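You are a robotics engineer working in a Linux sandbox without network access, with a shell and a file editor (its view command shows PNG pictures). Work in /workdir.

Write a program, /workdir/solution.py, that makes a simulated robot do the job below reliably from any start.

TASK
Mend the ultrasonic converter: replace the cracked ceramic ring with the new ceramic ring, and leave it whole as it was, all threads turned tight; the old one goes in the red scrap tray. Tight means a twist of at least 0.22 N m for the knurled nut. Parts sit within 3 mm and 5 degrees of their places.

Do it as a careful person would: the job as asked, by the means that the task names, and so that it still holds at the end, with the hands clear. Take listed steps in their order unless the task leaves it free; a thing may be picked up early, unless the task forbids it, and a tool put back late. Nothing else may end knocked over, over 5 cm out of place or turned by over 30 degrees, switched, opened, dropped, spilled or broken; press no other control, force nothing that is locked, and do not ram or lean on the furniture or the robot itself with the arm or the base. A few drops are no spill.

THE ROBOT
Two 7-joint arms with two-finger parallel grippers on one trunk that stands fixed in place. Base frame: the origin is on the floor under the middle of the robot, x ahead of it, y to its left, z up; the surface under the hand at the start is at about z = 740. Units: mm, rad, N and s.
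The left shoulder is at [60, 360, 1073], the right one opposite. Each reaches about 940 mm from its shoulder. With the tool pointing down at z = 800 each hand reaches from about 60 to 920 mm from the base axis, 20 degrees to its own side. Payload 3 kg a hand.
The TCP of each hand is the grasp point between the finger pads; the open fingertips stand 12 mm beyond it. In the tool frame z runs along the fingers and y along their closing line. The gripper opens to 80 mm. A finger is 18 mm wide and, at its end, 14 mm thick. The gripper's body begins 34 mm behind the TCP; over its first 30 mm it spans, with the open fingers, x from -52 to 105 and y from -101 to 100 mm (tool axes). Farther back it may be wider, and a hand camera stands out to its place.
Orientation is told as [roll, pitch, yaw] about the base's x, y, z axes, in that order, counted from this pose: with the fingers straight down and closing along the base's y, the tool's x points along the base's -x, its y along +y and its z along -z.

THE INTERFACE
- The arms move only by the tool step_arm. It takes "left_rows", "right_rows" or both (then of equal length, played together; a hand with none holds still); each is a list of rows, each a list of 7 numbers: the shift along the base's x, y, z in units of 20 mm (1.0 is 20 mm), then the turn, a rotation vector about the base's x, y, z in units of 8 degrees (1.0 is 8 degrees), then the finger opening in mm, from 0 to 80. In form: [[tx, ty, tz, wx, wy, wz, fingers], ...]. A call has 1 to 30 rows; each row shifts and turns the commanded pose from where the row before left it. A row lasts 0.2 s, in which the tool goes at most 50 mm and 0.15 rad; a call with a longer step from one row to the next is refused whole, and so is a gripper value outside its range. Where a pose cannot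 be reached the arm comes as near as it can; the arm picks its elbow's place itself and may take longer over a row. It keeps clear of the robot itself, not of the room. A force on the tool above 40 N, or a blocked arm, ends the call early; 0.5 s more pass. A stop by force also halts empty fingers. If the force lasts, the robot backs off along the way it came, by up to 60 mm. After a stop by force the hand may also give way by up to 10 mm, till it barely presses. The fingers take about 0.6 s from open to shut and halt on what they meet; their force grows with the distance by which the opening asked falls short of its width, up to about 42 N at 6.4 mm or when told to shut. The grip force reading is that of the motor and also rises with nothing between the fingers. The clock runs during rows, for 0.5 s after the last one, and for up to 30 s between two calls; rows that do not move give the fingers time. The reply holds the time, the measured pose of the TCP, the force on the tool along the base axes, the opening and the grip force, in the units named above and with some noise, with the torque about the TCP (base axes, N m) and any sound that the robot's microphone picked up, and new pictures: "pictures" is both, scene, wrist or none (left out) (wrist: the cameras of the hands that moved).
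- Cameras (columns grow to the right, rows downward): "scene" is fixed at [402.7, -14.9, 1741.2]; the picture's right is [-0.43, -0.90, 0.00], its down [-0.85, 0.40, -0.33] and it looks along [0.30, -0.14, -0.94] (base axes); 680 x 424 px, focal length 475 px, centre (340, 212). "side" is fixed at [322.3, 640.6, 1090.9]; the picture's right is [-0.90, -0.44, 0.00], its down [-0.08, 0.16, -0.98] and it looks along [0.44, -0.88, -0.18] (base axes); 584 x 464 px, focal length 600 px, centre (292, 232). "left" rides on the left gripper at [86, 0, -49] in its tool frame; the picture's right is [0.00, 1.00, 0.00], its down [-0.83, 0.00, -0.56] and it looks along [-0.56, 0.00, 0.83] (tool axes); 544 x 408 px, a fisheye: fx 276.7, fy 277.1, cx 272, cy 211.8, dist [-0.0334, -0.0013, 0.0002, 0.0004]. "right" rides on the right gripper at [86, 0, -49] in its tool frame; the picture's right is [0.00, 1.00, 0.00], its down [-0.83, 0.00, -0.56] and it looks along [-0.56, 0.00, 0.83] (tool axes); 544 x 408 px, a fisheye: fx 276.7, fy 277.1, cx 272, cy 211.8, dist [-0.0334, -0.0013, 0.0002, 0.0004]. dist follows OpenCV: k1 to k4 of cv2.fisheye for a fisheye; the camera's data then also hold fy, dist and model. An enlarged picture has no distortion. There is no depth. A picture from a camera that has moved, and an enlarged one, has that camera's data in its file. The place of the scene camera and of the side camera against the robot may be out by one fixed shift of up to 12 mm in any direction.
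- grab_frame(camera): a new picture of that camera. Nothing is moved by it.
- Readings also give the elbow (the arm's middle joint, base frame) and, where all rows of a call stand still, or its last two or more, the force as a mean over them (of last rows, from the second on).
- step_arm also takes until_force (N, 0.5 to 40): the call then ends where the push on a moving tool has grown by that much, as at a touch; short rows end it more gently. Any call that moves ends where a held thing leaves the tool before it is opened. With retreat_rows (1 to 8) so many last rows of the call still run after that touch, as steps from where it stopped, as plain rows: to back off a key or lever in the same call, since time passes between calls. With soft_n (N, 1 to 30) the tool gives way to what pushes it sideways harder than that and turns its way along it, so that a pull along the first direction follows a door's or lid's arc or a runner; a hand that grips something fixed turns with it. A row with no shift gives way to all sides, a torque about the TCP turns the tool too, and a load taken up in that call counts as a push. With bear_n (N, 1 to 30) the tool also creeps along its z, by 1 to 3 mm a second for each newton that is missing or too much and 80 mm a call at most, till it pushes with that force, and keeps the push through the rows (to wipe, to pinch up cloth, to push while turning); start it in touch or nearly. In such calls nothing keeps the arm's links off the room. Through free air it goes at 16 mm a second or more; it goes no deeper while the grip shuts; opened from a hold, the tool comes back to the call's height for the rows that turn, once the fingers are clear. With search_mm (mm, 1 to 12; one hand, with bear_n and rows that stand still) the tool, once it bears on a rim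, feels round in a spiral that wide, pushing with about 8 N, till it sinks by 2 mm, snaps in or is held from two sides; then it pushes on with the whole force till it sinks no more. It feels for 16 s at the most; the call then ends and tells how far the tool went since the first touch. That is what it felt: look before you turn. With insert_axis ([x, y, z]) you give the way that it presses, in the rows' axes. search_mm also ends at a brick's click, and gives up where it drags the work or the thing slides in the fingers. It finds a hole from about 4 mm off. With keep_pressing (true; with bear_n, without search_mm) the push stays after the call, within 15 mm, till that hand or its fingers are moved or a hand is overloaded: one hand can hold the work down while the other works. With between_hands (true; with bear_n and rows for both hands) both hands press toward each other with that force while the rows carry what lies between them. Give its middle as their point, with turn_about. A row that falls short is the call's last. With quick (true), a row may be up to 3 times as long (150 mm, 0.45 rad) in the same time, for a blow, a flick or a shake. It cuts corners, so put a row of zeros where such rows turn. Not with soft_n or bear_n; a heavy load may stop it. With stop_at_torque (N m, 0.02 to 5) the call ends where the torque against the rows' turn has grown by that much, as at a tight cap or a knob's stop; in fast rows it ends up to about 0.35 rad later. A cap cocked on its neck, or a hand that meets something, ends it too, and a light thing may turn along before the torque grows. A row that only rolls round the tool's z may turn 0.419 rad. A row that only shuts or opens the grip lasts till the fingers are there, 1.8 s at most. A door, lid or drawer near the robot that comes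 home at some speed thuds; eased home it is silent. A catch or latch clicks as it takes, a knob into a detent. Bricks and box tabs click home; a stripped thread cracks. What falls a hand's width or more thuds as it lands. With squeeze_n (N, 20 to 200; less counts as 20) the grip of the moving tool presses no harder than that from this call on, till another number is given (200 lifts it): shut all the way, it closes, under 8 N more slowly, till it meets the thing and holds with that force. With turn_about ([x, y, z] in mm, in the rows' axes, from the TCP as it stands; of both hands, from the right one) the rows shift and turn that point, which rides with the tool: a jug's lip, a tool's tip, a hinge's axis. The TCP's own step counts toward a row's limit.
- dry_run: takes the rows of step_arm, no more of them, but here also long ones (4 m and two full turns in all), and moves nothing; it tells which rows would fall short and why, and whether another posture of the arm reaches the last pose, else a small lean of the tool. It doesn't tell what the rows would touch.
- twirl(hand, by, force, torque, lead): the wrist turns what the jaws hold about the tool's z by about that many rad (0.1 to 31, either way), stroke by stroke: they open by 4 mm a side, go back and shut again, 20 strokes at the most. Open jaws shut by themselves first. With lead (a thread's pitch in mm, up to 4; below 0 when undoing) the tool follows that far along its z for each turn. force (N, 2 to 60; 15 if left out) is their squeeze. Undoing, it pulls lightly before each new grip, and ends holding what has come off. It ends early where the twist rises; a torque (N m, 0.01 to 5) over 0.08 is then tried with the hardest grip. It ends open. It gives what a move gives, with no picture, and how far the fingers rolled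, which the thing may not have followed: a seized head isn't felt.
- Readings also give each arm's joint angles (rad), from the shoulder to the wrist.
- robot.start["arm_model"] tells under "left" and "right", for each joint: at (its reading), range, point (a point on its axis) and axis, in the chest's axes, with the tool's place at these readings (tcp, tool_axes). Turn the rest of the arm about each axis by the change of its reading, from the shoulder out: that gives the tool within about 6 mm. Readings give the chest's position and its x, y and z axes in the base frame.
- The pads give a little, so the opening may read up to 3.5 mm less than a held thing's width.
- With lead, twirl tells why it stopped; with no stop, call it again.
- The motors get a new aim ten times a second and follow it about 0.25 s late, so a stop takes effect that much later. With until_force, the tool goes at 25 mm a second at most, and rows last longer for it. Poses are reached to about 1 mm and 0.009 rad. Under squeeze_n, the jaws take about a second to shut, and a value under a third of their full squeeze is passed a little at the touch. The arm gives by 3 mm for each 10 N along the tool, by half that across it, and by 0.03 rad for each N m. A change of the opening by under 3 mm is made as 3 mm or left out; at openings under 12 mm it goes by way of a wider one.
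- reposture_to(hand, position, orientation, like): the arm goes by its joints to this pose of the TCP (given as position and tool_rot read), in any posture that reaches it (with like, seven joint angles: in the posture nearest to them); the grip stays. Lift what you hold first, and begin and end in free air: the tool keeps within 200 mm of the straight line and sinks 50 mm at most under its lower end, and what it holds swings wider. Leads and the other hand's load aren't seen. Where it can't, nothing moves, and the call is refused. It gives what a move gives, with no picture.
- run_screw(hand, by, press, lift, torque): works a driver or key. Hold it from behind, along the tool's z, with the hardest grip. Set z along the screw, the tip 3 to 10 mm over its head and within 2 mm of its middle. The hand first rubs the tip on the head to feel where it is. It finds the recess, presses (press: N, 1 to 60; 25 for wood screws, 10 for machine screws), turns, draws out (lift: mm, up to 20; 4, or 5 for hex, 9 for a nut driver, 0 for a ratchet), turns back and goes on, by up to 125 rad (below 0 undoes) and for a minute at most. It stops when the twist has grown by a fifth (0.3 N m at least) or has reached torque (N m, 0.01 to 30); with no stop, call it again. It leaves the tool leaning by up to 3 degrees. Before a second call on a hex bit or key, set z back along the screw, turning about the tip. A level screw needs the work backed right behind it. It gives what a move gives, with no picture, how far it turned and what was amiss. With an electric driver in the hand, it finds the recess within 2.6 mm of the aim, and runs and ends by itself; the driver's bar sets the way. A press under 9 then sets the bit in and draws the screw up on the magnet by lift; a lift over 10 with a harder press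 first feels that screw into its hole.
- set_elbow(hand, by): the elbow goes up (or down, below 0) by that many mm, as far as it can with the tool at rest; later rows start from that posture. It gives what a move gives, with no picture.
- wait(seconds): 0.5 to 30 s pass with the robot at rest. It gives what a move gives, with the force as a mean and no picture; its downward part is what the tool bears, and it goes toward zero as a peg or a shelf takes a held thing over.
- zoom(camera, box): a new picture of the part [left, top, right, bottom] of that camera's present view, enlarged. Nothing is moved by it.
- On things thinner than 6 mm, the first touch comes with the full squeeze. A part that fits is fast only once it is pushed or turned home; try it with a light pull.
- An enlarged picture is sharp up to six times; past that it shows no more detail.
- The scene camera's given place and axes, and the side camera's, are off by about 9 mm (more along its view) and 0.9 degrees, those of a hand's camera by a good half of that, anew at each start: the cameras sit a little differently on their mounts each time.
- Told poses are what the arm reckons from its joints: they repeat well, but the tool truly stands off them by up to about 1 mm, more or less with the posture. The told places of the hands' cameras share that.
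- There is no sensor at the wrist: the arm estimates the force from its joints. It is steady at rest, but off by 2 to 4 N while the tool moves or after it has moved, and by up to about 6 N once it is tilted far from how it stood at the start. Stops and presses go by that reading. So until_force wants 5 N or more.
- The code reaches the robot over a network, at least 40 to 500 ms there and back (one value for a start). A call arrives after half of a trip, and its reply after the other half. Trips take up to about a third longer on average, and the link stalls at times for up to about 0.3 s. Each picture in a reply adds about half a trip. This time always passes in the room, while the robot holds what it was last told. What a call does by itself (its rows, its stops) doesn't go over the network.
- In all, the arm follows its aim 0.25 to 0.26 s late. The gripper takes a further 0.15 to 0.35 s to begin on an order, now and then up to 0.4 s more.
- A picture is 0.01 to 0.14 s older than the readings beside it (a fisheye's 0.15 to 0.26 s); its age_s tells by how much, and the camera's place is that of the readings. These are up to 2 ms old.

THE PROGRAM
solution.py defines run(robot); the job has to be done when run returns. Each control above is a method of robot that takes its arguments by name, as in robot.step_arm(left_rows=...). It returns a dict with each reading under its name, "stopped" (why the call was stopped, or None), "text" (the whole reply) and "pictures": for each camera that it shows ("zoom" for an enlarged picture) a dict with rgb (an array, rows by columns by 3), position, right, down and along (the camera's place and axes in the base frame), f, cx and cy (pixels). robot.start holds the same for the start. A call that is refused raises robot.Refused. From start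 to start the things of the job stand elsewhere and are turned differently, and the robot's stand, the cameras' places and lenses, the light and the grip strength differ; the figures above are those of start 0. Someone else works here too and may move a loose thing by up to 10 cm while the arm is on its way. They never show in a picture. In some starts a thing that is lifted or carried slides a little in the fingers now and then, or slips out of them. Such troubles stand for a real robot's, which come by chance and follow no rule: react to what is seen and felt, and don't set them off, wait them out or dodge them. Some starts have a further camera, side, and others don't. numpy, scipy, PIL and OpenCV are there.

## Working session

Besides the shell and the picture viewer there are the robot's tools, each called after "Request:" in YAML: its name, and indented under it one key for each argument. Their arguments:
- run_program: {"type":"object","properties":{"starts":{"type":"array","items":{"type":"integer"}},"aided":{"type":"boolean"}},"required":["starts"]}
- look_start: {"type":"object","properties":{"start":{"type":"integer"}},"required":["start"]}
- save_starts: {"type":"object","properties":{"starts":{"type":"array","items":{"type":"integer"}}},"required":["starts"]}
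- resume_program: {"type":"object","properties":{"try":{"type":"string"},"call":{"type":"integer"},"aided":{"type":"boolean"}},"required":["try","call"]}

Start 0 reads:
t: 0.0
left_position: [491.9, 174.9, 1133.9]
left_tool_rot: [0.0, -0.002, 0.0]
left_wrist_force: [0.0, 0.0, 0.0]
left_wrist_torque: [-0.01, 0.0, -0.01]
left_gripper_width: 80.0
left_finger_force: 0.1
left_joint angles: [0.225, -0.281, 0.162, 2.21, 0.047, 1.208, 0.365]
left_elbow: [48.1, 349.0, 1399.0]
right_position: [548.3, -346.4, 1157.7]
right_tool_rot: [0.0, 0.002, 0.0]
right_wrist_force: [0.0, 0.1, 0.0]
right_wrist_torque: [0.0, 0.01, 0.01]
right_gripper_width: 80.0
right_finger_force: 0.1
right_joint angles: [0.04, -0.225, -0.01, 2.096, -0.002, 1.272, 0.03]
right_elbow: [70.2, -361.1, 1399.0]
chest position: [-0.1, 0.1, 1073.0]
chest axes: [[1.0, 0.0, 0.0], [0.0, 1.0, 0.0], [0.0, 0.0, 1.0]]
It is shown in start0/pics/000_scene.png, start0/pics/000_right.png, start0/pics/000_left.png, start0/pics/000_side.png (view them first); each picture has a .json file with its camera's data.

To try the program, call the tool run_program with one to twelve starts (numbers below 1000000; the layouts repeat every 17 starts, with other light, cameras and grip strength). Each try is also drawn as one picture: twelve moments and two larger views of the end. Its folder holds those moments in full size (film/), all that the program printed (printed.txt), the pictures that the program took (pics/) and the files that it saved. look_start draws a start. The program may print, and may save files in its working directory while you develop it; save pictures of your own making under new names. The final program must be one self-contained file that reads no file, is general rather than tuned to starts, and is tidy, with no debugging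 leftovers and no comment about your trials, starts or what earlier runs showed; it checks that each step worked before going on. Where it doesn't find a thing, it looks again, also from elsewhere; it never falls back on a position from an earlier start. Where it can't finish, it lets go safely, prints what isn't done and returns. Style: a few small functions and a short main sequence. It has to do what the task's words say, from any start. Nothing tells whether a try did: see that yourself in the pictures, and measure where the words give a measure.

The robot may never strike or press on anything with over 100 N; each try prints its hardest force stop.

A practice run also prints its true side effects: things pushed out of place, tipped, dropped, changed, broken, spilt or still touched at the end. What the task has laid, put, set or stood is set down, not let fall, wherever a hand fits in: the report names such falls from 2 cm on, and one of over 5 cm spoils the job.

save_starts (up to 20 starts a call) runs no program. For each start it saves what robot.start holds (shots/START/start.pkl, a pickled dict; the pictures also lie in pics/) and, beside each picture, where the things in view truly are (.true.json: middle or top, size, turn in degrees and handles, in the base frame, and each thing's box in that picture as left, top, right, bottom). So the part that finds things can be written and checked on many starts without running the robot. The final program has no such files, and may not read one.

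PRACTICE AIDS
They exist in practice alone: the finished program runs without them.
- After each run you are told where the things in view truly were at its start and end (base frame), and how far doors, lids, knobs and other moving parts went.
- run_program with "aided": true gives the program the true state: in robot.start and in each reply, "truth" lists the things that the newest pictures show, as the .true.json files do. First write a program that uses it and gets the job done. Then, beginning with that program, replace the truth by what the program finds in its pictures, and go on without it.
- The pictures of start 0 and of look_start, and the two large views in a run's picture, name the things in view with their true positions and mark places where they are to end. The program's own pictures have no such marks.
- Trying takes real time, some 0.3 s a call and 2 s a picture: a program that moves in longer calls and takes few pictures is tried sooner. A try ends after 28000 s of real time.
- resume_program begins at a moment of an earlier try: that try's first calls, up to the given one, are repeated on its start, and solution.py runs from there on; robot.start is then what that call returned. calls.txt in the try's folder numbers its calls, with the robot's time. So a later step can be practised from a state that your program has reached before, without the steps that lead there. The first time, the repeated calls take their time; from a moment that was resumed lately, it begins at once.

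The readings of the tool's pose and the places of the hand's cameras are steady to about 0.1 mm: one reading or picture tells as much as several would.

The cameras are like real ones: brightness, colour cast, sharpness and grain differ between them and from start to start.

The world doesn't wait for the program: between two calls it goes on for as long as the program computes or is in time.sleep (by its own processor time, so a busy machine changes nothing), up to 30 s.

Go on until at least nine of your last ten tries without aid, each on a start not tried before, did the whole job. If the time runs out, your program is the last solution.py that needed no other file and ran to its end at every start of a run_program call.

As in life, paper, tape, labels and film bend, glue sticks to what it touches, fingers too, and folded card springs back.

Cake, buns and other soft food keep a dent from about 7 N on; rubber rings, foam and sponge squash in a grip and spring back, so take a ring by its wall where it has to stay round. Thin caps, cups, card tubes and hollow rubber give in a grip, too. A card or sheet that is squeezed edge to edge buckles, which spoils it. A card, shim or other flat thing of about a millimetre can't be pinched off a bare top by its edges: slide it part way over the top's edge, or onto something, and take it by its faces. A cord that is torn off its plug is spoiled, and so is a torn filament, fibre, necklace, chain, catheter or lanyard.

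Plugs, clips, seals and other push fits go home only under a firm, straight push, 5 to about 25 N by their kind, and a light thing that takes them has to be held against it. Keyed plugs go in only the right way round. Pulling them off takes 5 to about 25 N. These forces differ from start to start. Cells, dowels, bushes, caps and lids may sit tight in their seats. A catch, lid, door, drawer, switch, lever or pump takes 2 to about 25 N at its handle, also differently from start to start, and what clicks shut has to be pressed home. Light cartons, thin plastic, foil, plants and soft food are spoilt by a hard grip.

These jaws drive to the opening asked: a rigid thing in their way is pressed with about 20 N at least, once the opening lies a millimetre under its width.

```bash
cd /workdir; ls -laR . | head -50; for f in start0/pics/*.json; do echo $f; cat $f; echo; done; nproc; python3 -V
```

```text
.:
total 16
drwxr-xr-x  4 agent agent 4096 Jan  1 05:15 .
drwxr-xr-x 22 root  root  4096 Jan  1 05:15 ..
drwxr-xr-x  2 agent agent 4096 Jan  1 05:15 pics
drwxr-xr-x  3 agent agent 4096 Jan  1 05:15 start0

./pics:
total 8
drwxr-xr-x 2 agent agent 4096 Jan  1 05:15 .
drwxr-xr-x 4 agent agent 4096 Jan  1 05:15 ..

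./start0:
total 12
drwxr-xr-x 3 agent agent 4096 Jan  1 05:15 .
drwxr-xr-x 4 agent agent 4096 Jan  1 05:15 ..
drwxr-xr-x 2 agent agent 4096 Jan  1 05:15 pics

./start0/pics:
total 1328
drwxr-xr-x 2 agent agent   4096 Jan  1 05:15 .
drwxr-xr-x 3 agent agent   4096 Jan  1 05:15 ..
-rw-r--r-- 1 agent agent    270 Jan  1  1970 000_left.json
-rw-r--r-- 1 agent agent 265940 Jan  1  1970 000_left.png
-rw-r--r-- 1 agent agent    269 Jan  1  1970 000_right.json
-rw-r--r-- 1 agent agent 289755 Jan  1  1970 000_right.png
-rw-r--r-- 1 agent agent    195 Jan  1  1970 000_scene.json
-rw-r--r-- 1 agent agent 414611 Jan  1  1970 000_scene.png
-rw-r--r-- 1 agent agent    196 Jan  1  1970 000_side.json
-rw-r--r-- 1 agent agent 358371 Jan  1  1970 000_side.png
start0/pics/000_left.json
{"position": [404.7, 173.7, 1181.7], "right": [0.0009, 1.0, 0.0007], "down": [0.8254, -0.0012, 0.5646], "along": [0.5646, 0.0001, -0.8254], "f": 276.7, "cx": 272.0, "cy": 211.8, "fy": 277.1, "dist": [-0.0334, -0.0013, 0.0002, 0.0004], "model": "fisheye", "age_s": 0.183}
start0/pics/000_right.json
{"position": [461.5, -347.2, 1206.2], "right": [0.0013, 1.0, 0.0009], "down": [0.8277, -0.0015, 0.5612], "along": [0.5612, -0.0, -0.8277], "f": 276.7, "cx": 272.0, "cy": 211.8, "fy": 277.1, "dist": [-0.0334, -0.0013, 0.0002, 0.0004], "model": "fisheye", "age_s": 0.174}
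start0/pics/000_scene.json
{"position": [402.7, -14.9, 1741.2], "right": [-0.4292, -0.9032, 0.0], "down": [-0.852, 0.4049, -0.332], "along": [0.2999, -0.1425, -0.9433], "f": 474.6, "cx": 340.0, "cy": 212.0, "age_s": 0.105}
start0/pics/000_side.json
{"position": [322.3, 640.6, 1090.9], "right": [-0.8958, -0.4444, 0.0], "down": [-0.0778, 0.1569, -0.9845], "along": [0.4376, -0.882, -0.1752], "f": 600.4, "cx": 292.0, "cy": 232.0, "age_s": 0.096}
2
Python 3.13.15
```

View /workdir/start0/pics/000_scene.png

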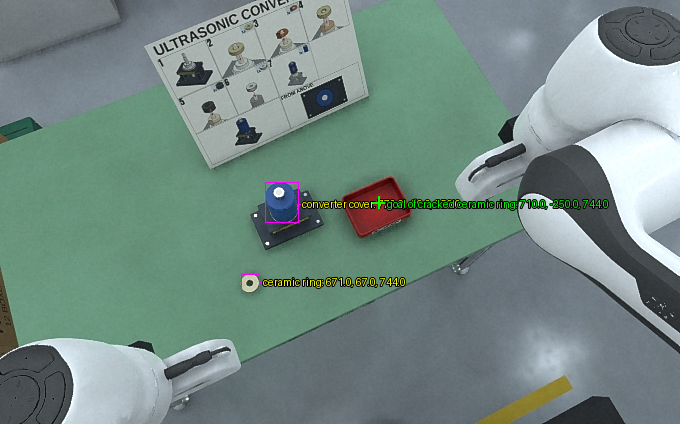

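View /workdir/start0/pics/000_right.png

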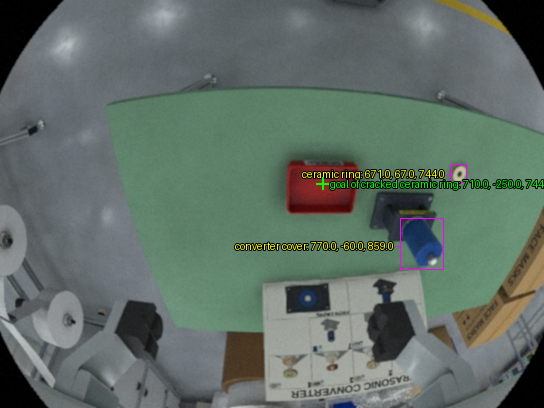

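View /workdir/start0/pics/000_left.png

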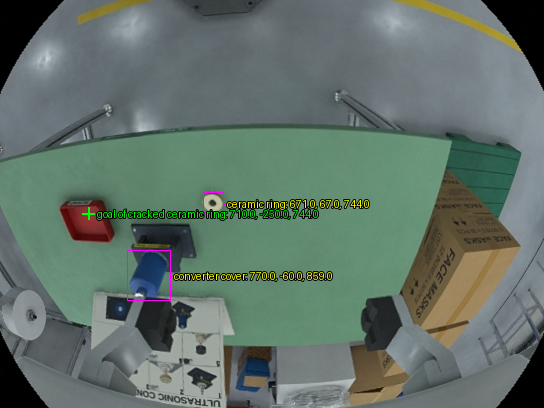

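View /workdir/start0/pics/000_side.png

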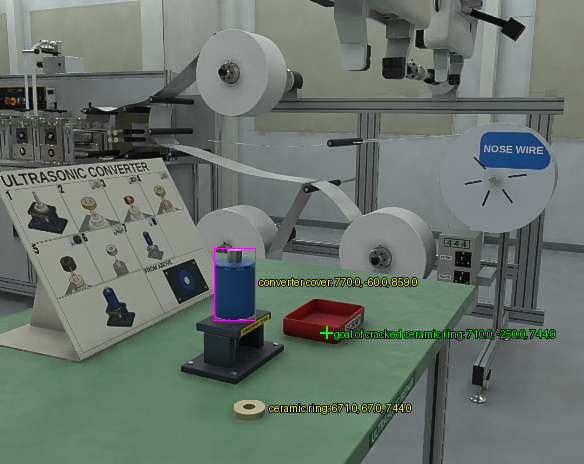

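```bash
cd /workdir; cat > solution.py <<'EOF'
import numpy as np
from PIL import Image
def run(robot):
    s = robot.start
    print({k: (v if k not in ('pictures',) else list(v)) for k, v in s.items()})
    print([m for m in dir(robot) if not m.startswith('_')])
    for cam, box in [('scene', [140, 0, 380, 170]), ('scene', [150, 20, 260, 100]), ('scene', [240, 0, 350, 80]), ('scene', [180, 70, 290, 150]), ('scene', [260, 50, 370, 130]),
                     ('side', [0, 150, 220, 370]), ('side', [10, 175, 110, 255]), ('side', [90, 170, 190, 250]), ('side', [30, 225, 130, 305]), ('side', [110, 215, 210, 305]),('side', [170, 240, 300, 390]), ('side', [220, 385, 280, 430])]:
        try:
            r = robot.zoom(camera=cam, box=box)
            print(r['text'])
        except Exception as e:
            print('err', e)
EOF
```

```text
(no output)
```

Request:
run_program:
  starts: [0]
  aided: true

```text
start 0: the program ran to its end; ended at 2 s after 12 calls; force stops 0; side effects: none; picture: runs/001_start0/film.png
truly, at the start (base frame, mm): ceramic ring middle [671.0, 67.0, 744.0], turned -70.0 degrees; converter cover middle [770.0, -60.0, 859.0], turned -90.0 degrees; red scrap tray top [710.0, -250.0, 744.0], turned -90.0 degrees
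truly, at the end (base frame, mm): ceramic ring middle [671.0, 67.0, 744.0], turned -70.0 degrees; converter cover middle [770.0, -60.0, 859.0], turned -90.0 degrees; red scrap tray top [710.0, -250.0, 744.0], turned -90.0 degrees
'size': [38.0, 38.0, 8.0], 'yaw': -70.0, 'tilt': 0, 'foot_top_z': [740.0, 748.0]}, {'name': 'converter cover', 'centre': [770.0, -60.0, 859.0], 'size': [58.0, 58.0, 94.0], 'yaw': -90.0, 'tilt': 0, 'foot_top_z': [812.0, 906.0]}, {'name': 'red scrap tray', 'top': [710.0, -250.0, 744.0], 'size': [116.0, 86.0], 'yaw': -90.0}], 'pictures': ['scene', 'right', 'left', 'side'], 'arm_model': {'left': {'at': [0.22585, -0.28047, 0.16284, 2.20906, 0.04712, 1.20777, 0.3653], 'range': [[-2.86234, 2.86234], [-1.72788, 1.72788], [-2.86234, 2.86234], [0.10472, 3.03687], [-2.86234, 2.86234], [-0.57596, 3.12414], [-3.64774, 2.07694]], 'point': [[60.0, 360.0, 0.0], [60.0, 360.0, 0.0], [-25.3, 379.6, 303.7], [48.0, 349.0, 326.2], [409.3, 206.6, 267.7], [409.3, 206.6, 267.7], [491.7, 175.1, 160.9]], 'axis': [[0.0, 0.0, -1.0], [0.2239, 0.9746, 0.0], [0.2698, -0.062, -0.9609], [0.3727, 0.9269, 0.0449], [-0.8738, 0.3343, 0.3531], [0.3576, 0.9339, 0.0008], [-0.0024, 0.0001, 1.0]], 'slides': [False, False, False, False, False, False, False], 'tcp': [492.0, 175.1, 60.9], 'tool_axes': [[-1.0, 0.0004, -0.0024], [0.0004, 1.0, -0.0001], [0.0024, -0.0001, -1.0]]}, 'right': {'at': [0.03962, -0.22602, -0.01117, 2.09649, -0.00244, 1.27252, 0.03002], 'range': [[-2.86234, 2.86234], [-1.72788, 1.72788], [-2.86234, 2.86234], [0.10472, 3.03687], [-2.86234, 2.86234], [-0.57596, 3.12414], [-3.64774, 2.07694]], 'point': [[60.0, -360.0, 0.0], [60.0, -360.0, 0.0], [-10.7, -362.8, 308.0], [69.6, -360.5, 326.4], [460.7, -349.2, 291.9], [460.7, -349.2, 291.9], [548.5, -346.6, 184.7]], 'axis':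 [[0.0, 0.0, 1.0], [-0.0396, 0.9992, 0.0], [-0.2238, -0.0089, 0.9746], [-0.0288, 0.9996, 0.0025], [0.955, 0.0282, -0.2953], [-0.0295, 0.9996, 0.0002], [-0.0016, 0.0002, -1.0]], 'slides': [False, False, False, False, False, False, False], 'tcp': [548.3, -346.6, 84.7], 'tool_axes': [[-1.0, 0.0006, 0.0016], [0.0006, 1.0, 0.0002], [-0.0016, 0.0002, -1.0]]}}}
['Refused', 'start']
2.49 times; it has an f, cx and cy of its own
5.30 times; it has an f, cx and cy of its own
5.30 times; it has an f, cx and cy of its own
5.30 times; it has an f, cx and cy of its own
5.30 times; it has an f, cx and cy of its own
2.11 times; it has an f, cx and cy of its own
5.80 times; it has an f, cx and cy of its own
5.80 times; it has an f, cx and cy of its own
5.80 times; it has an f, cx and cy of its own
5.16 times; it has an f, cx and cy of its own
3.09 times; it has an f, cx and cy of its own
9.73 times; it has an f, cx and cy of its own
```

Request:
save_starts:
  starts: [0,1,2,3,4,5,6,7,8,9,10,11,12,13,14,15,16]

```text
shots/0: start.pkl, pics/000_scene.true.json, pics/000_right.true.json, pics/000_left.true.json, pics/000_side.true.json
shots/1: start.pkl, pics/000_scene.true.json, pics/000_right.true.json, pics/000_left.true.json, pics/000_side.true.json
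shots/2: start.pkl, pics/000_scene.true.json, pics/000_right.true.json, pics/000_left.true.json, pics/000_side.true.json
shots/3: start.pkl, pics/000_scene.true.json, pics/000_right.true.json, pics/000_left.true.json, pics/000_side.true.json
shots/4: start.pkl, pics/000_scene.true.json, pics/000_right.true.json, pics/000_left.true.json, pics/000_side.true.json
shots/5: start.pkl, pics/000_scene.true.json, pics/000_right.true.json, pics/000_left.true.json, pics/000_side.true.json
shots/6: start.pkl, pics/000_scene.true.json, pics/000_right.true.json, pics/000_left.true.json, pics/000_side.true.json
shots/7: start.pkl, pics/000_scene.true.json, pics/000_right.true.json, pics/000_left.true.json, pics/000_side.true.json
shots/8: start.pkl, pics/000_scene.true.json, pics/000_right.true.json, pics/000_left.true.json, pics/000_side.true.json
shots/9: start.pkl, pics/000_scene.true.json, pics/000_right.true.json, pics/000_left.true.json, pics/000_side.true.json
shots/10: start.pkl, pics/000_scene.true.json, pics/000_right.true.json, pics/000_left.true.json, pics/000_side.true.json
shots/11: start.pkl, pics/000_scene.true.json, pics/000_right.true.json, pics/000_left.true.json, pics/000_side.true.json
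shots/12: start.pkl, pics/000_scene.true.json, pics/000_right.true.json, pics/000_left.true.json, pics/000_side.true.json
shots/13: start.pkl, pics/000_scene.true.json, pics/000_right.true.json, pics/000_left.true.json, pics/000_side.true.json
shots/14: start.pkl, pics/000_scene.true.json, pics/000_right.true.json, pics/000_left.true.json, pics/000_side.true.json
shots/15: start.pkl, pics/000_scene.true.json, pics/000_right.true.json, pics/000_left.true.json, pics/000_side.true.json
shots/16: start.pkl, pics/000_scene.true.json, pics/000_right.true.json, pics/000_left.true.json, pics/000_side.true.json
```

```bash
cd /workdir; ls -R runs/001_start0 | head -60; cat runs/001_start0/printed.txt | head -c 1500; echo; cat runs/001_start0/calls.txt; for i in $(seq 0 16); do echo "== $i"; ls shots/$i/pics | tr '\n' ' '; cat shots/$i/pics/000_scene.true.json; echo; done
```

```text
runs/001_start0:
calls.txt
film
film.png
pics
printed.txt
solution.py

runs/001_start0/film:
00_0s.png
01_0s.png
02_0s.png
03_0s.png
04_0s.png
05_0s.png
06_2s.png
07_2s.png
08_2s.png
09_2s.png
10_2s.png
11_2s.png

runs/001_start0/pics:
000_left.json
000_left.png
000_right.json
000_right.png
000_scene.json
000_scene.png
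000_side.json
000_side.png
001_zoom.json
001_zoom.png
002_zoom.json
002_zoom.png
003_zoom.json
003_zoom.png
004_zoom.json
004_zoom.png
005_zoom.json
005_zoom.png
006_zoom.json
006_zoom.png
007_zoom.json
007_zoom.png
008_zoom.json
008_zoom.png
009_zoom.json
009_zoom.png
010_zoom.json
010_zoom.png
011_zoom.json
011_zoom.png
012_zoom.json
012_zoom.png
{'stopped': None, 'text': 't: 0.0\nleft_position: [491.9, 174.9, 1133.9]\nleft_tool_rot: [0.0, -0.002, 0.0]\nleft_wrist_force: [0.0, 0.0, 0.0]\nleft_wrist_torque: [-0.01, 0.0, -0.01]\nleft_gripper_width: 80.0\nleft_finger_force: 0.1\nleft_joint angles: [0.225, -0.281, 0.162, 2.21, 0.047, 1.208, 0.365]\nleft_elbow: [48.1, 349.0, 1399.0]\nright_position: [548.3, -346.4, 1157.7]\nright_tool_rot: [0.0, 0.002, 0.0]\nright_wrist_force: [0.0, 0.1, 0.0]\nright_wrist_torque: [0.0, 0.01, 0.01]\nright_gripper_width: 80.0\nright_finger_force: 0.1\nright_joint angles: [0.04, -0.225, -0.01, 2.096, -0.002, 1.272, 0.03]\nright_elbow: [70.2, -361.1, 1399.0]\nchest position: [-0.1, 0.1, 1073.0]\nchest axes: [[1.0, 0.0, 0.0], [0.0, 1.0, 0.0], [0.0, 0.0, 1.0]]', 't': 0.0, 'left_position': [491.9, 174.9, 1133.9], 'left_tool_rot': [0.0, -0.002, 0.0], 'left_wrist_force': [0.0, 0.0, 0.0], 'left_wrist_torque': [-0.01, 0.0, -0.01], 'left_gripper_width': 80.0, 'left_finger_force': 0.1, 'left_joint angles': [0.225, -0.281, 0.162, 2.21, 0.047, 1.208, 0.365], 'left_elbow': [48.1, 349.0, 1399.0], 'right_position': [548.3, -346.4, 1157.7], 'right_tool_rot': [0.0, 0.002, 0.0], 'right_wrist_force': [0.0, 0.1, 0.0], 'right_wrist_torque': [0.0, 0.01, 0.01], 'right_gripper_width': 80.0, 'right_finger_force': 0.1, 'right_joint angles': [0.04, -0.225, -0.01, 2.096, -0.002, 1.272, 0.03], 'right_elbow': [70.2, -361.1, 1399.0], 'chest position': [-0.1, 0.1, 1073.0], 'chest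 axes': [[1.0, 0.0, 0.0], [0.0, 1.0, 0.0], [0
1 0.1 s zoom
2 0.2 s zoom
3 0.4 s zoom
4 0.5 s zoom
5 0.7 s zoom
6 0.8 s zoom
7 0.9 s zoom
8 1.0 s zoom
9 1.3 s zoom
10 1.4 s zoom
11 1.6 s zoom
12 1.7 s zoom
== 0
000_left.json 000_left.png 000_left.true.json 000_right.json 000_right.png 000_right.true.json 000_scene.json 000_scene.png 000_scene.true.json 000_side.json 000_side.png 000_side.true.json {"time_s": 0.0, "things": [{"name": "ceramic ring", "centre": [671.0, 67.0, 744.0], "size": [38.0, 38.0, 8.0], "yaw": -70.0, "tilt": 0, "foot_top_z": [740.0, 748.0], "box": [241, 274, 259, 293]}, {"name": "converter cover", "centre": [770.0, -60.0, 859.0], "size": [58.0, 58.0, 94.0], "yaw": -90.0, "tilt": 0, "foot_top_z": [812.0, 906.0], "box": [265, 182, 298, 222]}, {"name": "red scrap tray", "top": [710.0, -250.0, 744.0], "size": [116.0, 86.0], "yaw": -90.0}]}
== 1
000_left.json 000_left.png 000_left.true.json 000_right.json 000_right.png 000_right.true.json 000_scene.json 000_scene.png 000_scene.true.json 000_side.json 000_side.png 000_side.true.json {"time_s": 0.0, "things": [{"name": "ceramic ring", "centre": [776.0, 141.0, 744.0], "size": [38.0, 38.0, 8.0], "yaw": 171.0, "tilt": 0, "foot_top_z": [740.0, 748.0], "box": [226, 275, 248, 296]}, {"name": "converter cover", "centre": [770.0, -60.0, 859.0], "size": [58.0, 58.0, 94.0], "yaw": -90.0, "tilt": 0, "foot_top_z": [812.0, 906.0], "box": [300, 171, 335, 219]}, {"name": "red scrap tray", "top": [710.0, -250.0, 744.0], "size": [116.0, 86.0], "yaw": -90.0}, {"name": "scrap tray", "centre": [710.0, -250.0, 755.0], "size": [130.0, 100.0, 30.0], "yaw": -90.0, "tilt": 0, "foot_top_z": [740.0, 770.0], "box": [372, 136, 453, 212]}]}
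== 2
000_left.json 000_left.png 000_left.true.json 000_right.json 000_right.png 000_right.true.json 000_scene.json 000_scene.png 000_scene.true.json 000_side.json 000_side.png 000_side.true.json {"time_s": 0.0, "things": [{"name": "ceramic ring", "centre": [739.0, 90.0, 744.0], "size": [38.0, 38.0, 8.0], "yaw": 44.0, "tilt": 0, "foot_top_z": [740.0, 748.0], "box": [279, 165, 301, 186]}, {"name": "converter cover", "centre": [770.0, -60.0, 859.0], "size": [58.0, 58.0, 94.0], "yaw": -90.0, "tilt": 0, "foot_top_z": [812.0, 906.0], "box": [360, 144, 400, 195]}, {"name": "red scrap tray", "top": [710.0, -250.0, 744.0], "size": [116.0, 86.0], "yaw": -90.0}]}
== 3
000_left.json 000_left.png 000_left.true.json 000_right.json 000_right.png 000_right.true.json 000_scene.json 000_scene.png 000_scene.true.json 000_side.json 000_side.png 000_side.true.json {"time_s": 0.0, "things": [{"name": "ceramic ring", "centre": [669.0, 180.0, 744.0], "size": [38.0, 38.0, 8.0], "yaw": -176.0, "tilt": 0, "foot_top_z": [740.0, 748.0], "box": [205, 232, 227, 253]}, {"name": "converter cover", "centre": [770.0, -10.0, 859.0], "size": [58.0, 58.0, 94.0], "yaw": -90.0, "tilt": 0, "foot_top_z": [812.0, 906.0], "box": [311, 168, 346, 215]}, {"name": "red scrap tray", "top": [710.0, -200.0, 744.0], "size": [116.0, 86.0], "yaw": -90.0}, {"name": "scrap tray", "centre": [710.0, -200.0, 755.0], "size": [130.0, 100.0, 30.0], "yaw": -90.0, "tilt": 0, "foot_top_z": [740.0, 770.0], "box": [384, 228, 464, 296]}]}
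== 4
000_left.json 000_left.png 000_left.true.json 000_right.json 000_right.png 000_right.true.json 000_scene.json 000_scene.png 000_scene.true.json 000_side.json 000_side.png 000_side.true.json {"time_s": 0.0, "things": [{"name": "ceramic ring", "centre": [819.0, -30.0, 744.0], "size": [38.0, 38.0, 8.0], "yaw": -139.0, "tilt": 0, "foot_top_z": [740.0, 748.0], "box": [199, 233, 222, 255]}, {"name": "converter cover", "centre": [770.0, -160.0, 859.0], "size": [58.0, 58.0, 94.0], "yaw": -90.0, "tilt": 0, "foot_top_z": [812.0, 906.0], "box": [262, 182, 303, 230]}, {"name": "red scrap tray", "top": [710.0, -350.0, 744.0], "size": [116.0, 86.0], "yaw": -90.0}]}
== 5
000_left.json 000_left.png 000_left.true.json 000_right.json 000_right.png 000_right.true.json 000_scene.json 000_scene.png 000_scene.true.json 000_side.json 000_side.png 000_side.true.json {"time_s": 0.0, "things": [{"name": "ceramic ring", "centre": [741.0, 93.0, 744.0], "size": [38.0, 38.0, 8.0], "yaw": -89.0, "tilt": 0, "foot_top_z": [740.0, 748.0], "box": [259, 188, 281, 209]}, {"name": "converter cover", "centre": [770.0, -60.0, 859.0], "size": [58.0, 58.0, 94.0], "yaw": -90.0, "tilt": 0, "foot_top_z": [812.0, 906.0], "box": [332, 185, 371, 238]}, {"name": "red scrap tray", "top": [710.0, -250.0, 744.0], "size": [116.0, 86.0], "yaw": -90.0}]}
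== 6
000_left.json 000_left.png 000_left.true.json 000_right.json 000_right.png 000_right.true.json 000_scene.json 000_scene.png 000_scene.true.json 000_side.json 000_side.png 000_side.true.json {"time_s": 0.0, "things": [{"name": "ceramic ring", "centre": [696.0, 144.0, 744.0], "size": [38.0, 38.0, 8.0], "yaw": -123.0, "tilt": 0, "foot_top_z": [740.0, 748.0], "box": [245, 185, 266, 206]}, {"name": "converter cover", "centre": [770.0, -60.0, 859.0], "size": [58.0, 58.0, 94.0], "yaw": -90.0, "tilt": 0, "foot_top_z": [812.0, 906.0], "box": [359, 162, 397, 211]}, {"name": "red scrap tray", "top": [640.0, -3.0, 744.0], "size": [116.0, 86.0], "yaw": 30.0}]}
== 7
000_left.json 000_left.png 000_left.true.json 000_right.json 000_right.png 000_right.true.json 000_scene.json 000_scene.png 000_scene.true.json 000_side.json 000_side.png 000_side.true.json {"time_s": 0.0, "things": [{"name": "ceramic ring", "centre": [777.0, 212.0, 744.0], "size": [38.0, 38.0, 8.0], "yaw": 102.0, "tilt": 0, "foot_top_z": [740.0, 748.0], "box": [190, 315, 214, 339]}, {"name": "converter cover", "centre": [770.0, -10.0, 859.0], "size": [58.0, 58.0, 94.0], "yaw": -90.0, "tilt": 0, "foot_top_z": [812.0, 906.0], "box": [271, 183, 311, 235]}, {"name": "red scrap tray", "top": [710.0, -200.0, 744.0], "size": [116.0, 86.0], "yaw": -90.0}, {"name": "scrap tray", "centre": [710.0, -200.0, 755.0], "size": [130.0, 100.0, 30.0], "yaw": -90.0, "tilt": 0, "foot_top_z": [740.0, 770.0], "box": [349, 136, 434, 219]}]}
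== 8
000_left.json 000_left.png 000_left.true.json 000_right.json 000_right.png 000_right.true.json 000_scene.json 000_scene.png 000_scene.true.json 000_side.json 000_side.png 000_side.true.json {"time_s": 0.0, "things": [{"name": "ceramic ring", "centre": [766.0, 77.0, 744.0], "size": [38.0, 38.0, 8.0], "yaw": 59.0, "tilt": 0, "foot_top_z": [740.0, 748.0], "box": [274, 176, 291, 194]}, {"name": "converter cover", "centre": [770.0, -60.0, 859.0], "size": [58.0, 58.0, 94.0], "yaw": -90.0, "tilt": 0, "foot_top_z": [812.0, 906.0], "box": [329, 168, 359, 205]}, {"name": "red scrap tray", "top": [710.0, -250.0, 744.0], "size": [116.0, 86.0], "yaw": -90.0}, {"name": "scrap tray", "centre": [710.0, -250.0, 755.0], "size": [130.0, 100.0, 30.0], "yaw": -90.0, "tilt": 0, "foot_top_z": [740.0, 770.0], "box": [387, 215, 456, 274]}]}
== 9
000_left.json 000_left.png 000_left.true.json 000_right.json 000_right.png 000_right.true.json 000_scene.json 000_scene.png 000_scene.true.json 000_side.json 000_side.png 000_side.true.json {"time_s": 0.0, "things": [{"name": "ceramic ring", "centre": [651.0, 210.0, 744.0], "size": [38.0, 38.0, 8.0], "yaw": -149.0, "tilt": 0, "foot_top_z": [740.0, 748.0], "box": [342, 134, 360, 153]}, {"name": "converter cover", "centre": [770.0, -10.0, 859.0], "size": [58.0, 58.0, 94.0], "yaw": -90.0, "tilt": 0, "foot_top_z": [812.0, 906.0], "box": [413, 216, 453, 254]}, {"name": "red scrap tray", "top": [710.0, -200.0, 744.0], "size": [116.0, 86.0], "yaw": -90.0}, {"name": "scrap tray", "centre": [710.0, -200.0, 755.0], "size": [130.0, 100.0, 30.0], "yaw": -90.0, "tilt": 0, "foot_top_z": [740.0, 770.0], "box": [375, 308, 437, 385]}]}
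== 10
000_left.json 000_left.png 000_left.true.json 000_right.json 000_right.png 000_right.true.json 000_scene.json 000_scene.png 000_scene.true.json 000_side.json 000_side.png 000_side.true.json {"time_s": 0.0, "things": [{"name": "ceramic ring", "centre": [743.0, 110.0, 744.0], "size": [38.0, 38.0, 8.0], "yaw": -167.0, "tilt": 0, "foot_top_z": [740.0, 748.0], "box": [229, 277, 252, 294]}, {"name": "converter cover", "centre": [770.0, -10.0, 859.0], "size": [58.0, 58.0, 94.0], "yaw": -90.0, "tilt": 0, "foot_top_z": [812.0, 906.0], "box": [267, 193, 309, 243]}, {"name": "red scrap tray", "top": [710.0, -200.0, 744.0], "size": [116.0, 86.0], "yaw": -90.0}, {"name": "scrap tray", "centre": [710.0, -200.0, 755.0], "size": [130.0, 100.0, 30.0], "yaw": -90.0, "tilt": 0, "foot_top_z": [740.0, 770.0], "box": [359, 165, 451, 249]}]}
== 11
000_left.json 000_left.png 000_left.true.json 000_right.json 000_right.png 000_right.true.json 000_scene.json 000_scene.png 000_scene.true.json 000_side.json 000_side.png 000_side.true.json {"time_s": 0.0, "things": [{"name": "ceramic ring", "centre": [772.0, 114.0, 744.0], "size": [38.0, 38.0, 8.0], "yaw": -171.0, "tilt": 0, "foot_top_z": [740.0, 748.0], "box": [243, 204, 265, 225]}, {"name": "converter cover", "centre": [770.0, -60.0, 859.0], "size": [58.0, 58.0, 94.0], "yaw": -90.0, "tilt": 0, "foot_top_z": [812.0, 906.0], "box": [333, 180, 371, 231]}, {"name": "red scrap tray", "top": [710.0, -250.0, 744.0], "size": [116.0, 86.0], "yaw": -90.0}, {"name": "scrap tray", "centre": [710.0, -250.0, 755.0], "size": [130.0, 100.0, 30.0], "yaw": -90.0, "tilt": 0, "foot_top_z": [740.0, 770.0], "box": [418, 239, 502, 300]}]}
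== 12
000_left.json 000_left.png 000_left.true.json 000_right.json 000_right.png 000_right.true.json 000_scene.json 000_scene.png 000_scene.true.json 000_side.json 000_side.png 000_side.true.json {"time_s": 0.0, "things": [{"name": "ceramic ring", "centre": [664.0, -63.0, 744.0], "size": [38.0, 38.0, 8.0], "yaw": -67.0, "tilt": 0, "foot_top_z": [740.0, 748.0], "box": [287, 242, 308, 263]}, {"name": "converter cover", "centre": [770.0, -60.0, 859.0], "size": [58.0, 58.0, 94.0], "yaw": -90.0, "tilt": 0, "foot_top_z": [812.0, 906.0], "box": [250, 161, 289, 207]}, {"name": "red scrap tray", "top": [710.0, -250.0, 744.0], "size": [116.0, 86.0], "yaw": -90.0}]}
== 13
000_left.json 000_left.png 000_left.true.json 000_right.json 000_right.png 000_right.true.json 000_scene.json 000_scene.png 000_scene.true.json 000_side.json 000_side.png 000_side.true.json {"time_s": 0.0, "things": [{"name": "ceramic ring", "centre": [672.0, 85.0, 744.0], "size": [38.0, 38.0, 8.0], "yaw": 81.0, "tilt": 0, "foot_top_z": [740.0, 748.0], "box": [268, 237, 285, 254]}, {"name": "converter cover", "centre": [770.0, -60.0, 859.0], "size": [58.0, 58.0, 94.0], "yaw": -90.0, "tilt": 0, "foot_top_z": [812.0, 906.0], "box": [304, 154, 333, 190]}, {"name": "red scrap tray", "top": [710.0, -250.0, 744.0], "size": [116.0, 86.0], "yaw": -90.0}, {"name": "scrap tray", "centre": [710.0, -250.0, 755.0], "size": [130.0, 100.0, 30.0], "yaw": -90.0, "tilt": 0, "foot_top_z": [740.0, 770.0], "box": [375, 146, 438, 206]}]}
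== 14
000_left.json 000_left.png 000_left.true.json 000_right.json 000_right.png 000_right.true.json 000_scene.json 000_scene.png 000_scene.true.json 000_side.json 000_side.png 000_side.true.json {"time_s": 0.0, "things": [{"name": "ceramic ring", "centre": [645.0, 116.0, 744.0], "size": [38.0, 38.0, 8.0], "yaw": -77.0, "tilt": 0, "foot_top_z": [740.0, 748.0], "box": [253, 252, 269, 268]}, {"name": "converter cover", "centre": [770.0, -60.0, 859.0], "size": [58.0, 58.0, 94.0], "yaw": -90.0, "tilt": 0, "foot_top_z": [812.0, 906.0], "box": [318, 170, 343, 206]}, {"name": "red scrap tray", "top": [710.0, -250.0, 744.0], "size": [116.0, 86.0], "yaw": -90.0}, {"name": "scrap tray", "centre": [710.0, -250.0, 755.0], "size": [130.0, 100.0, 30.0], "yaw": -90.0, "tilt": 0, "foot_top_z": [740.0, 770.0], "box": [382, 198, 441, 244]}]}
== 15
000_left.json 000_left.png 000_left.true.json 000_right.json 000_right.png 000_right.true.json 000_scene.json 000_scene.png 000_scene.true.json 000_side.json 000_side.png 000_side.true.json {"time_s": 0.0, "things": [{"name": "ceramic ring", "centre": [692.0, 71.0, 744.0], "size": [38.0, 38.0, 8.0], "yaw": -107.0, "tilt": 0, "foot_top_z": [740.0, 748.0], "box": [240, 216, 263, 239]}, {"name": "converter cover", "centre": [770.0, -60.0, 859.0], "size": [58.0, 58.0, 94.0], "yaw": -90.0, "tilt": 0, "foot_top_z": [812.0, 906.0], "box": [308, 135, 347, 187]}, {"name": "red scrap tray", "top": [710.0, -250.0, 744.0], "size": [116.0, 86.0], "yaw": -90.0}, {"name": "scrap tray", "centre": [710.0, -250.0, 755.0], "size": [130.0, 100.0, 30.0], "yaw": -90.0, "tilt": 0, "foot_top_z": [740.0, 770.0], "box": [401, 184, 483, 245]}]}
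== 16
000_left.json 000_left.png 000_left.true.json 000_right.json 000_right.png 000_right.true.json 000_scene.json 000_scene.png 000_scene.true.json 000_side.json 000_side.png 000_side.true.json {"time_s": 0.0, "things": [{"name": "ceramic ring", "centre": [721.0, 54.0, 744.0], "size": [38.0, 38.0, 8.0], "yaw": 140.0, "tilt": 0, "foot_top_z": [740.0, 748.0], "box": [353, 196, 371, 214]}, {"name": "converter cover", "centre": [770.0, -60.0, 859.0], "size": [58.0, 58.0, 94.0], "yaw": -90.0, "tilt": 0, "foot_top_z": [812.0, 906.0], "box": [375, 237, 411, 271]}, {"name": "red scrap tray", "top": [710.0, -250.0, 744.0], "size": [116.0, 86.0], "yaw": -90.0}, {"name": "scrap tray", "centre": [710.0, -250.0, 755.0], "size": [130.0, 100.0, 30.0], "yaw": -90.0, "tilt": 0, "foot_top_z": [740.0, 770.0], "box": [335, 320, 387, 389]}]}
```

View /workdir/runs/001_start0/pics/001_zoom.png

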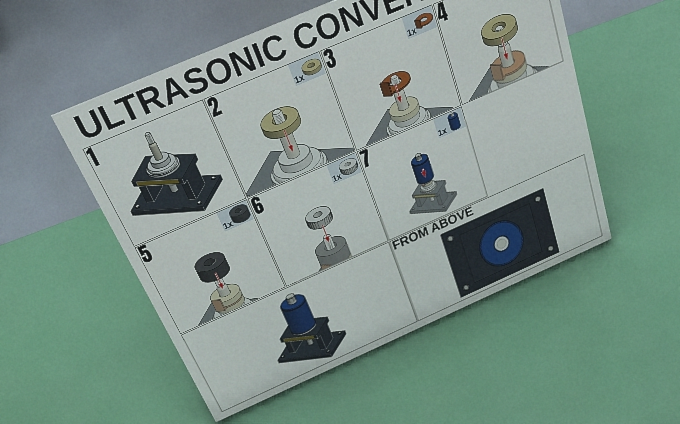

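View /workdir/runs/001_start0/pics/002_zoom.png

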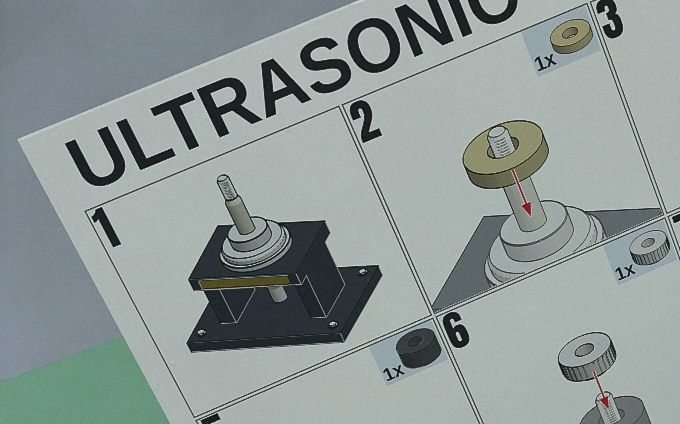

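View /workdir/runs/001_start0/pics/003_zoom.png

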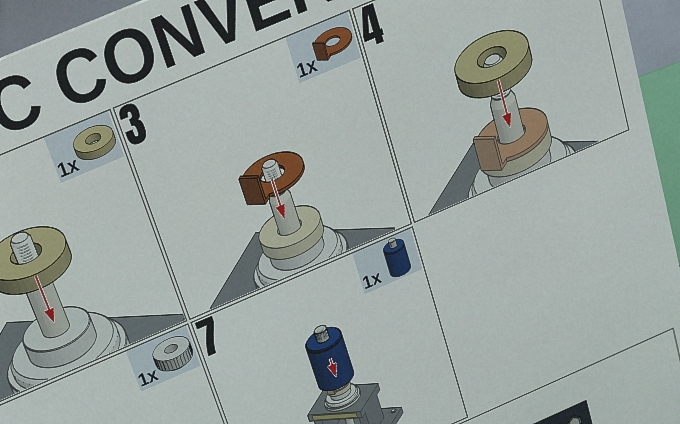

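View /workdir/runs/001_start0/pics/004_zoom.png

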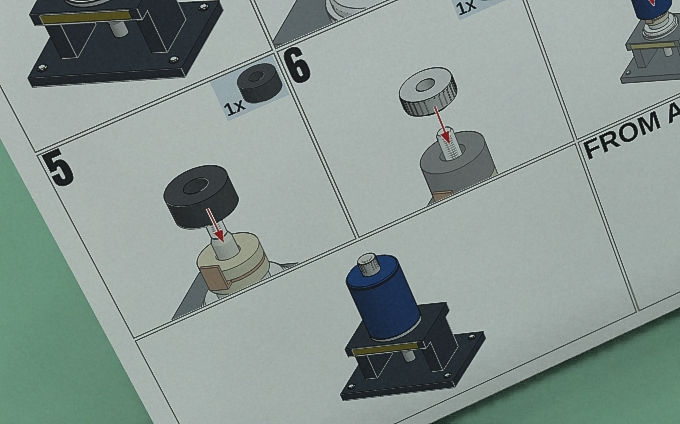

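View /workdir/runs/001_start0/pics/011_zoom.png

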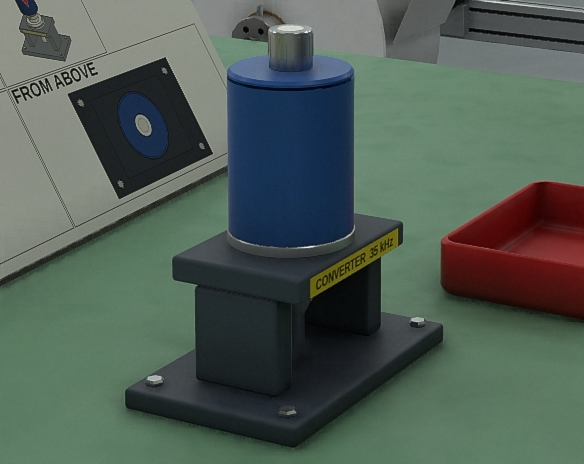

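```bash
cd /workdir; cat > sheet.py <<'EOF'
import sys
from PIL import Image, ImageDraw
def sheet(files, out, cols=3, w=None, labels=None):
    ims=[Image.open(f).convert('RGB') if isinstance(f,str) else Image.fromarray(f) for f in files]
    W=w or max(i.width for i in ims)
    ims=[i.resize((W,int(i.height*W/i.width)), Image.LANCZOS) for i in ims]
    H=max(i.height for i in ims)
    rows=(len(ims)+cols-1)//cols
    S=Image.new('RGB',(W*cols,H*rows))
    d=ImageDraw.Draw(S)
    for k,i in enumerate(ims):
        S.paste(i,((k%cols)*W,(k//cols)*H))
        lab = labels[k] if labels else (files[k][-34:] if isinstance(files[k],str) else str(k))
        d.text(((k%cols)*W+3,(k//cols)*H+3),lab,fill=(255,255,0))
    S.save(out)
if __name__=='__main__':
    sheet(sys.argv[4:], sys.argv[1], int(sys.argv[2]), int(sys.argv[3]) or None)
EOF
mkdir -p v; python3 sheet.py v/a.png 3 600 $(for i in 1 2 3 4 5 6 7 8 9; do echo shots/$i/pics/000_scene.png; done); python3 sheet.py v/b.png 3 600 $(for i in 10 11 12 13 14 15 16 0; do echo shots/$i/pics/000_scene.png; done)
python3 - <<'EOF'
import pickle
for i in range(17):
    s=pickle.load(open(f'/workdir/shots/{i}/start.pkl','rb'))
    print(i, s['left_position'], s['right_position'], s['chest position'], s['chest axes'][0], list(s['pictures']), s['pictures']['scene']['position'], s['pictures'].get('side',{}).get('position'), s['pictures']['left']['f'])
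print(s.keys()); print({k:v for k,v in s['pictures']['left'].items() if k!='rgb'})
EOF
```

```text
0 [491.9, 174.9, 1133.9] [548.3, -346.4, 1157.7] [-0.1, 0.1, 1073.0] [1.0, 0.0, 0.0] ['scene', 'right', 'left', 'side'] [ 402.7  -14.9 1741.2] [ 322.3  640.6 1090.9] 276.7
1 [551.5, 243.9, 1153.0] [548.2, -294.5, 1099.9] [0.1, -0.1, 1073.1] [1.0, 0.0, 0.0] ['scene', 'right', 'left', 'side'] [ 474.2  149.6 1708.7] [ 501.4 1020.  1376.4] 276.7
2 [549.9, 215.0, 1156.8] [496.3, -264.9, 1171.9] [0.0, -0.1, 1073.1] [1.0, -0.0004, 0.0] ['scene', 'right', 'left', 'side'] [ 431.4 -137.7 1702. ] [ 676.8  716.4 1130.9] 276.7
3 [469.7, 233.5, 1092.6] [522.8, -243.5, 1130.2] [-0.1, 0.1, 1073.0] [1.0, -0.0004, 0.0] ['scene', 'right', 'left', 'side'] [ 408.1  -80.4 1767.4] [ 102.7  544.9 1189.1] 276.7
4 [533.4, 149.2, 1108.3] [417.1, -328.9, 1171.7] [0.0, 0.2, 1072.9] [1.0, 0.0, 0.0] ['scene', 'right', 'left', 'side'] [ 515.4  -70.5 1759.9] [-160.5 -888.  1228.8] 276.7
5 [583.4, 132.4, 1110.4] [460.2, -297.3, 1135.7] [-0.0, 0.0, 1073.0] [1.0, -0.0004, 0.0] ['scene', 'right', 'left', 'side'] [ 457.8 -281.2 1695.9] [ 284.  -755.5 1085.2] 276.7
6 [527.8, 205.7, 1169.3] [582.6, -293.0, 1128.2] [-0.0, 0.0, 1073.0] [1.0, -0.0004, 0.0] ['scene', 'right', 'left', 'side'] [ 423.1 -169.9 1744. ] [ 268.8  658.2 1101.9] 276.7
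7 [498.3, 189.0, 1108.9] [572.3, -197.1, 1146.1] [-0.0, 0.0, 1073.0] [1.0, -0.0004, 0.0] ['scene', 'right', 'left', 'side'] [ 474.2  212.1 1692.8] [ 247.6  616.4 1164.4] 276.7
8 [669.4, 142.1, 1182.4] [561.8, -336.8, 1116.3] [-0.1, -0.0, 1072.9] [1.0, -0.0004, 0.0] ['scene', 'right', 'left', 'side'] [ 552.7 -100.1 1808.8] [ 338.3  698.4 1111.5] 276.7
9 [643.9, 253.2, 1175.3] [563.6, -240.6, 1083.4] [-0.1, 0.1, 1072.9] [1.0, -0.0004, 0.0] ['scene', 'right', 'left', 'side'] [ 593.7 -126.2 1768.8] [ 281.3  695.1 1147.3] 276.7
10 [608.4, 195.8, 1113.5] [572.8, -221.6, 1143.0] [-0.0, -0.1, 1073.1] [1.0, -0.0004, 0.0] ['scene', 'right', 'left', 'side'] [ 498.    60.6 1693.3] [ 446.2  640.  1207.1] 276.7
11 [602.3, 133.3, 1131.7] [539.2, -252.2, 1152.5] [-0.0, -0.0, 1072.9] [1.0, -0.0004, 0.0] ['scene', 'right', 'left', 'side'] [ 443.9  -96.2 1708.1] [ 223.5  499.3 1202.9] 276.7
12 [593.1, 155.1, 1182.8] [498.2, -285.8, 1174.3] [-0.1, -0.1, 1072.8] [1.0, 0.0, 0.0] ['scene', 'right', 'left', 'side'] [ 440.3  -56.4 1751.9] [  252.7 -1084.5  1394.9] 276.7
13 [523.4, 218.0, 1103.3] [615.4, -275.9, 1165.8] [0.0, -0.1, 1073.0] [1.0, 0.0, 0.0] ['scene', 'right', 'left', 'side'] [ 557.9  -38.3 1754.5] [ 311.3 -673.1 1259.5] 276.7
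14 [642.2, 245.7, 1101.5] [466.1, -280.0, 1086.7] [0.0, 0.0, 1073.1] [1.0, -0.0004, 0.0] ['scene', 'right', 'left', 'side'] [ 230.3  -27.9 2092.1] [  63.   523.8 1146.7] 276.7
15 [641.3, 169.6, 1109.7] [528.2, -225.4, 1153.3] [-0.1, 0.1, 1072.9] [1.0, -0.0004, 0.0] ['scene', 'right', 'left', 'side'] [ 453.5  -69.5 1700.2] [ 107.5  811.1 1343.4] 276.7
16 [584.2, 190.0, 1190.6] [509.9, -267.6, 1107.0] [-0.1, -0.1, 1073.2] [1.0, -0.0004, 0.0] ['scene', 'right', 'left', 'side'] [ 668.2 -120.4 1784.9] [ 538.5 1044.9 1301.9] 276.7
dict_keys(['stopped', 'text', 't', 'left_position', 'left_tool_rot', 'left_wrist_force', 'left_wrist_torque', 'left_gripper_width', 'left_finger_force', 'left_joint angles', 'left_elbow', 'right_position', 'right_tool_rot', 'right_wrist_force', 'right_wrist_torque', 'right_gripper_width', 'right_finger_force', 'right_joint angles', 'right_elbow', 'chest position', 'chest axes', 'pictures', 'arm_model'])
{'position': array([ 497. ,  190.3, 1238.9]), 'right': array([ 1.3e-03,  1.0e+00, -3.0e-04]), 'down': array([ 0.8265, -0.0009,  0.5628]), 'along': array([ 0.5628, -0.0011, -0.8265]), 'f': 276.7, 'cx': 272.0, 'cy': 211.8, 'fy': 277.1, 'dist': array([-0.0334, -0.0013,  0.0002,  0.0004]), 'model': 'fisheye', 'age_s': 0.242}
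```

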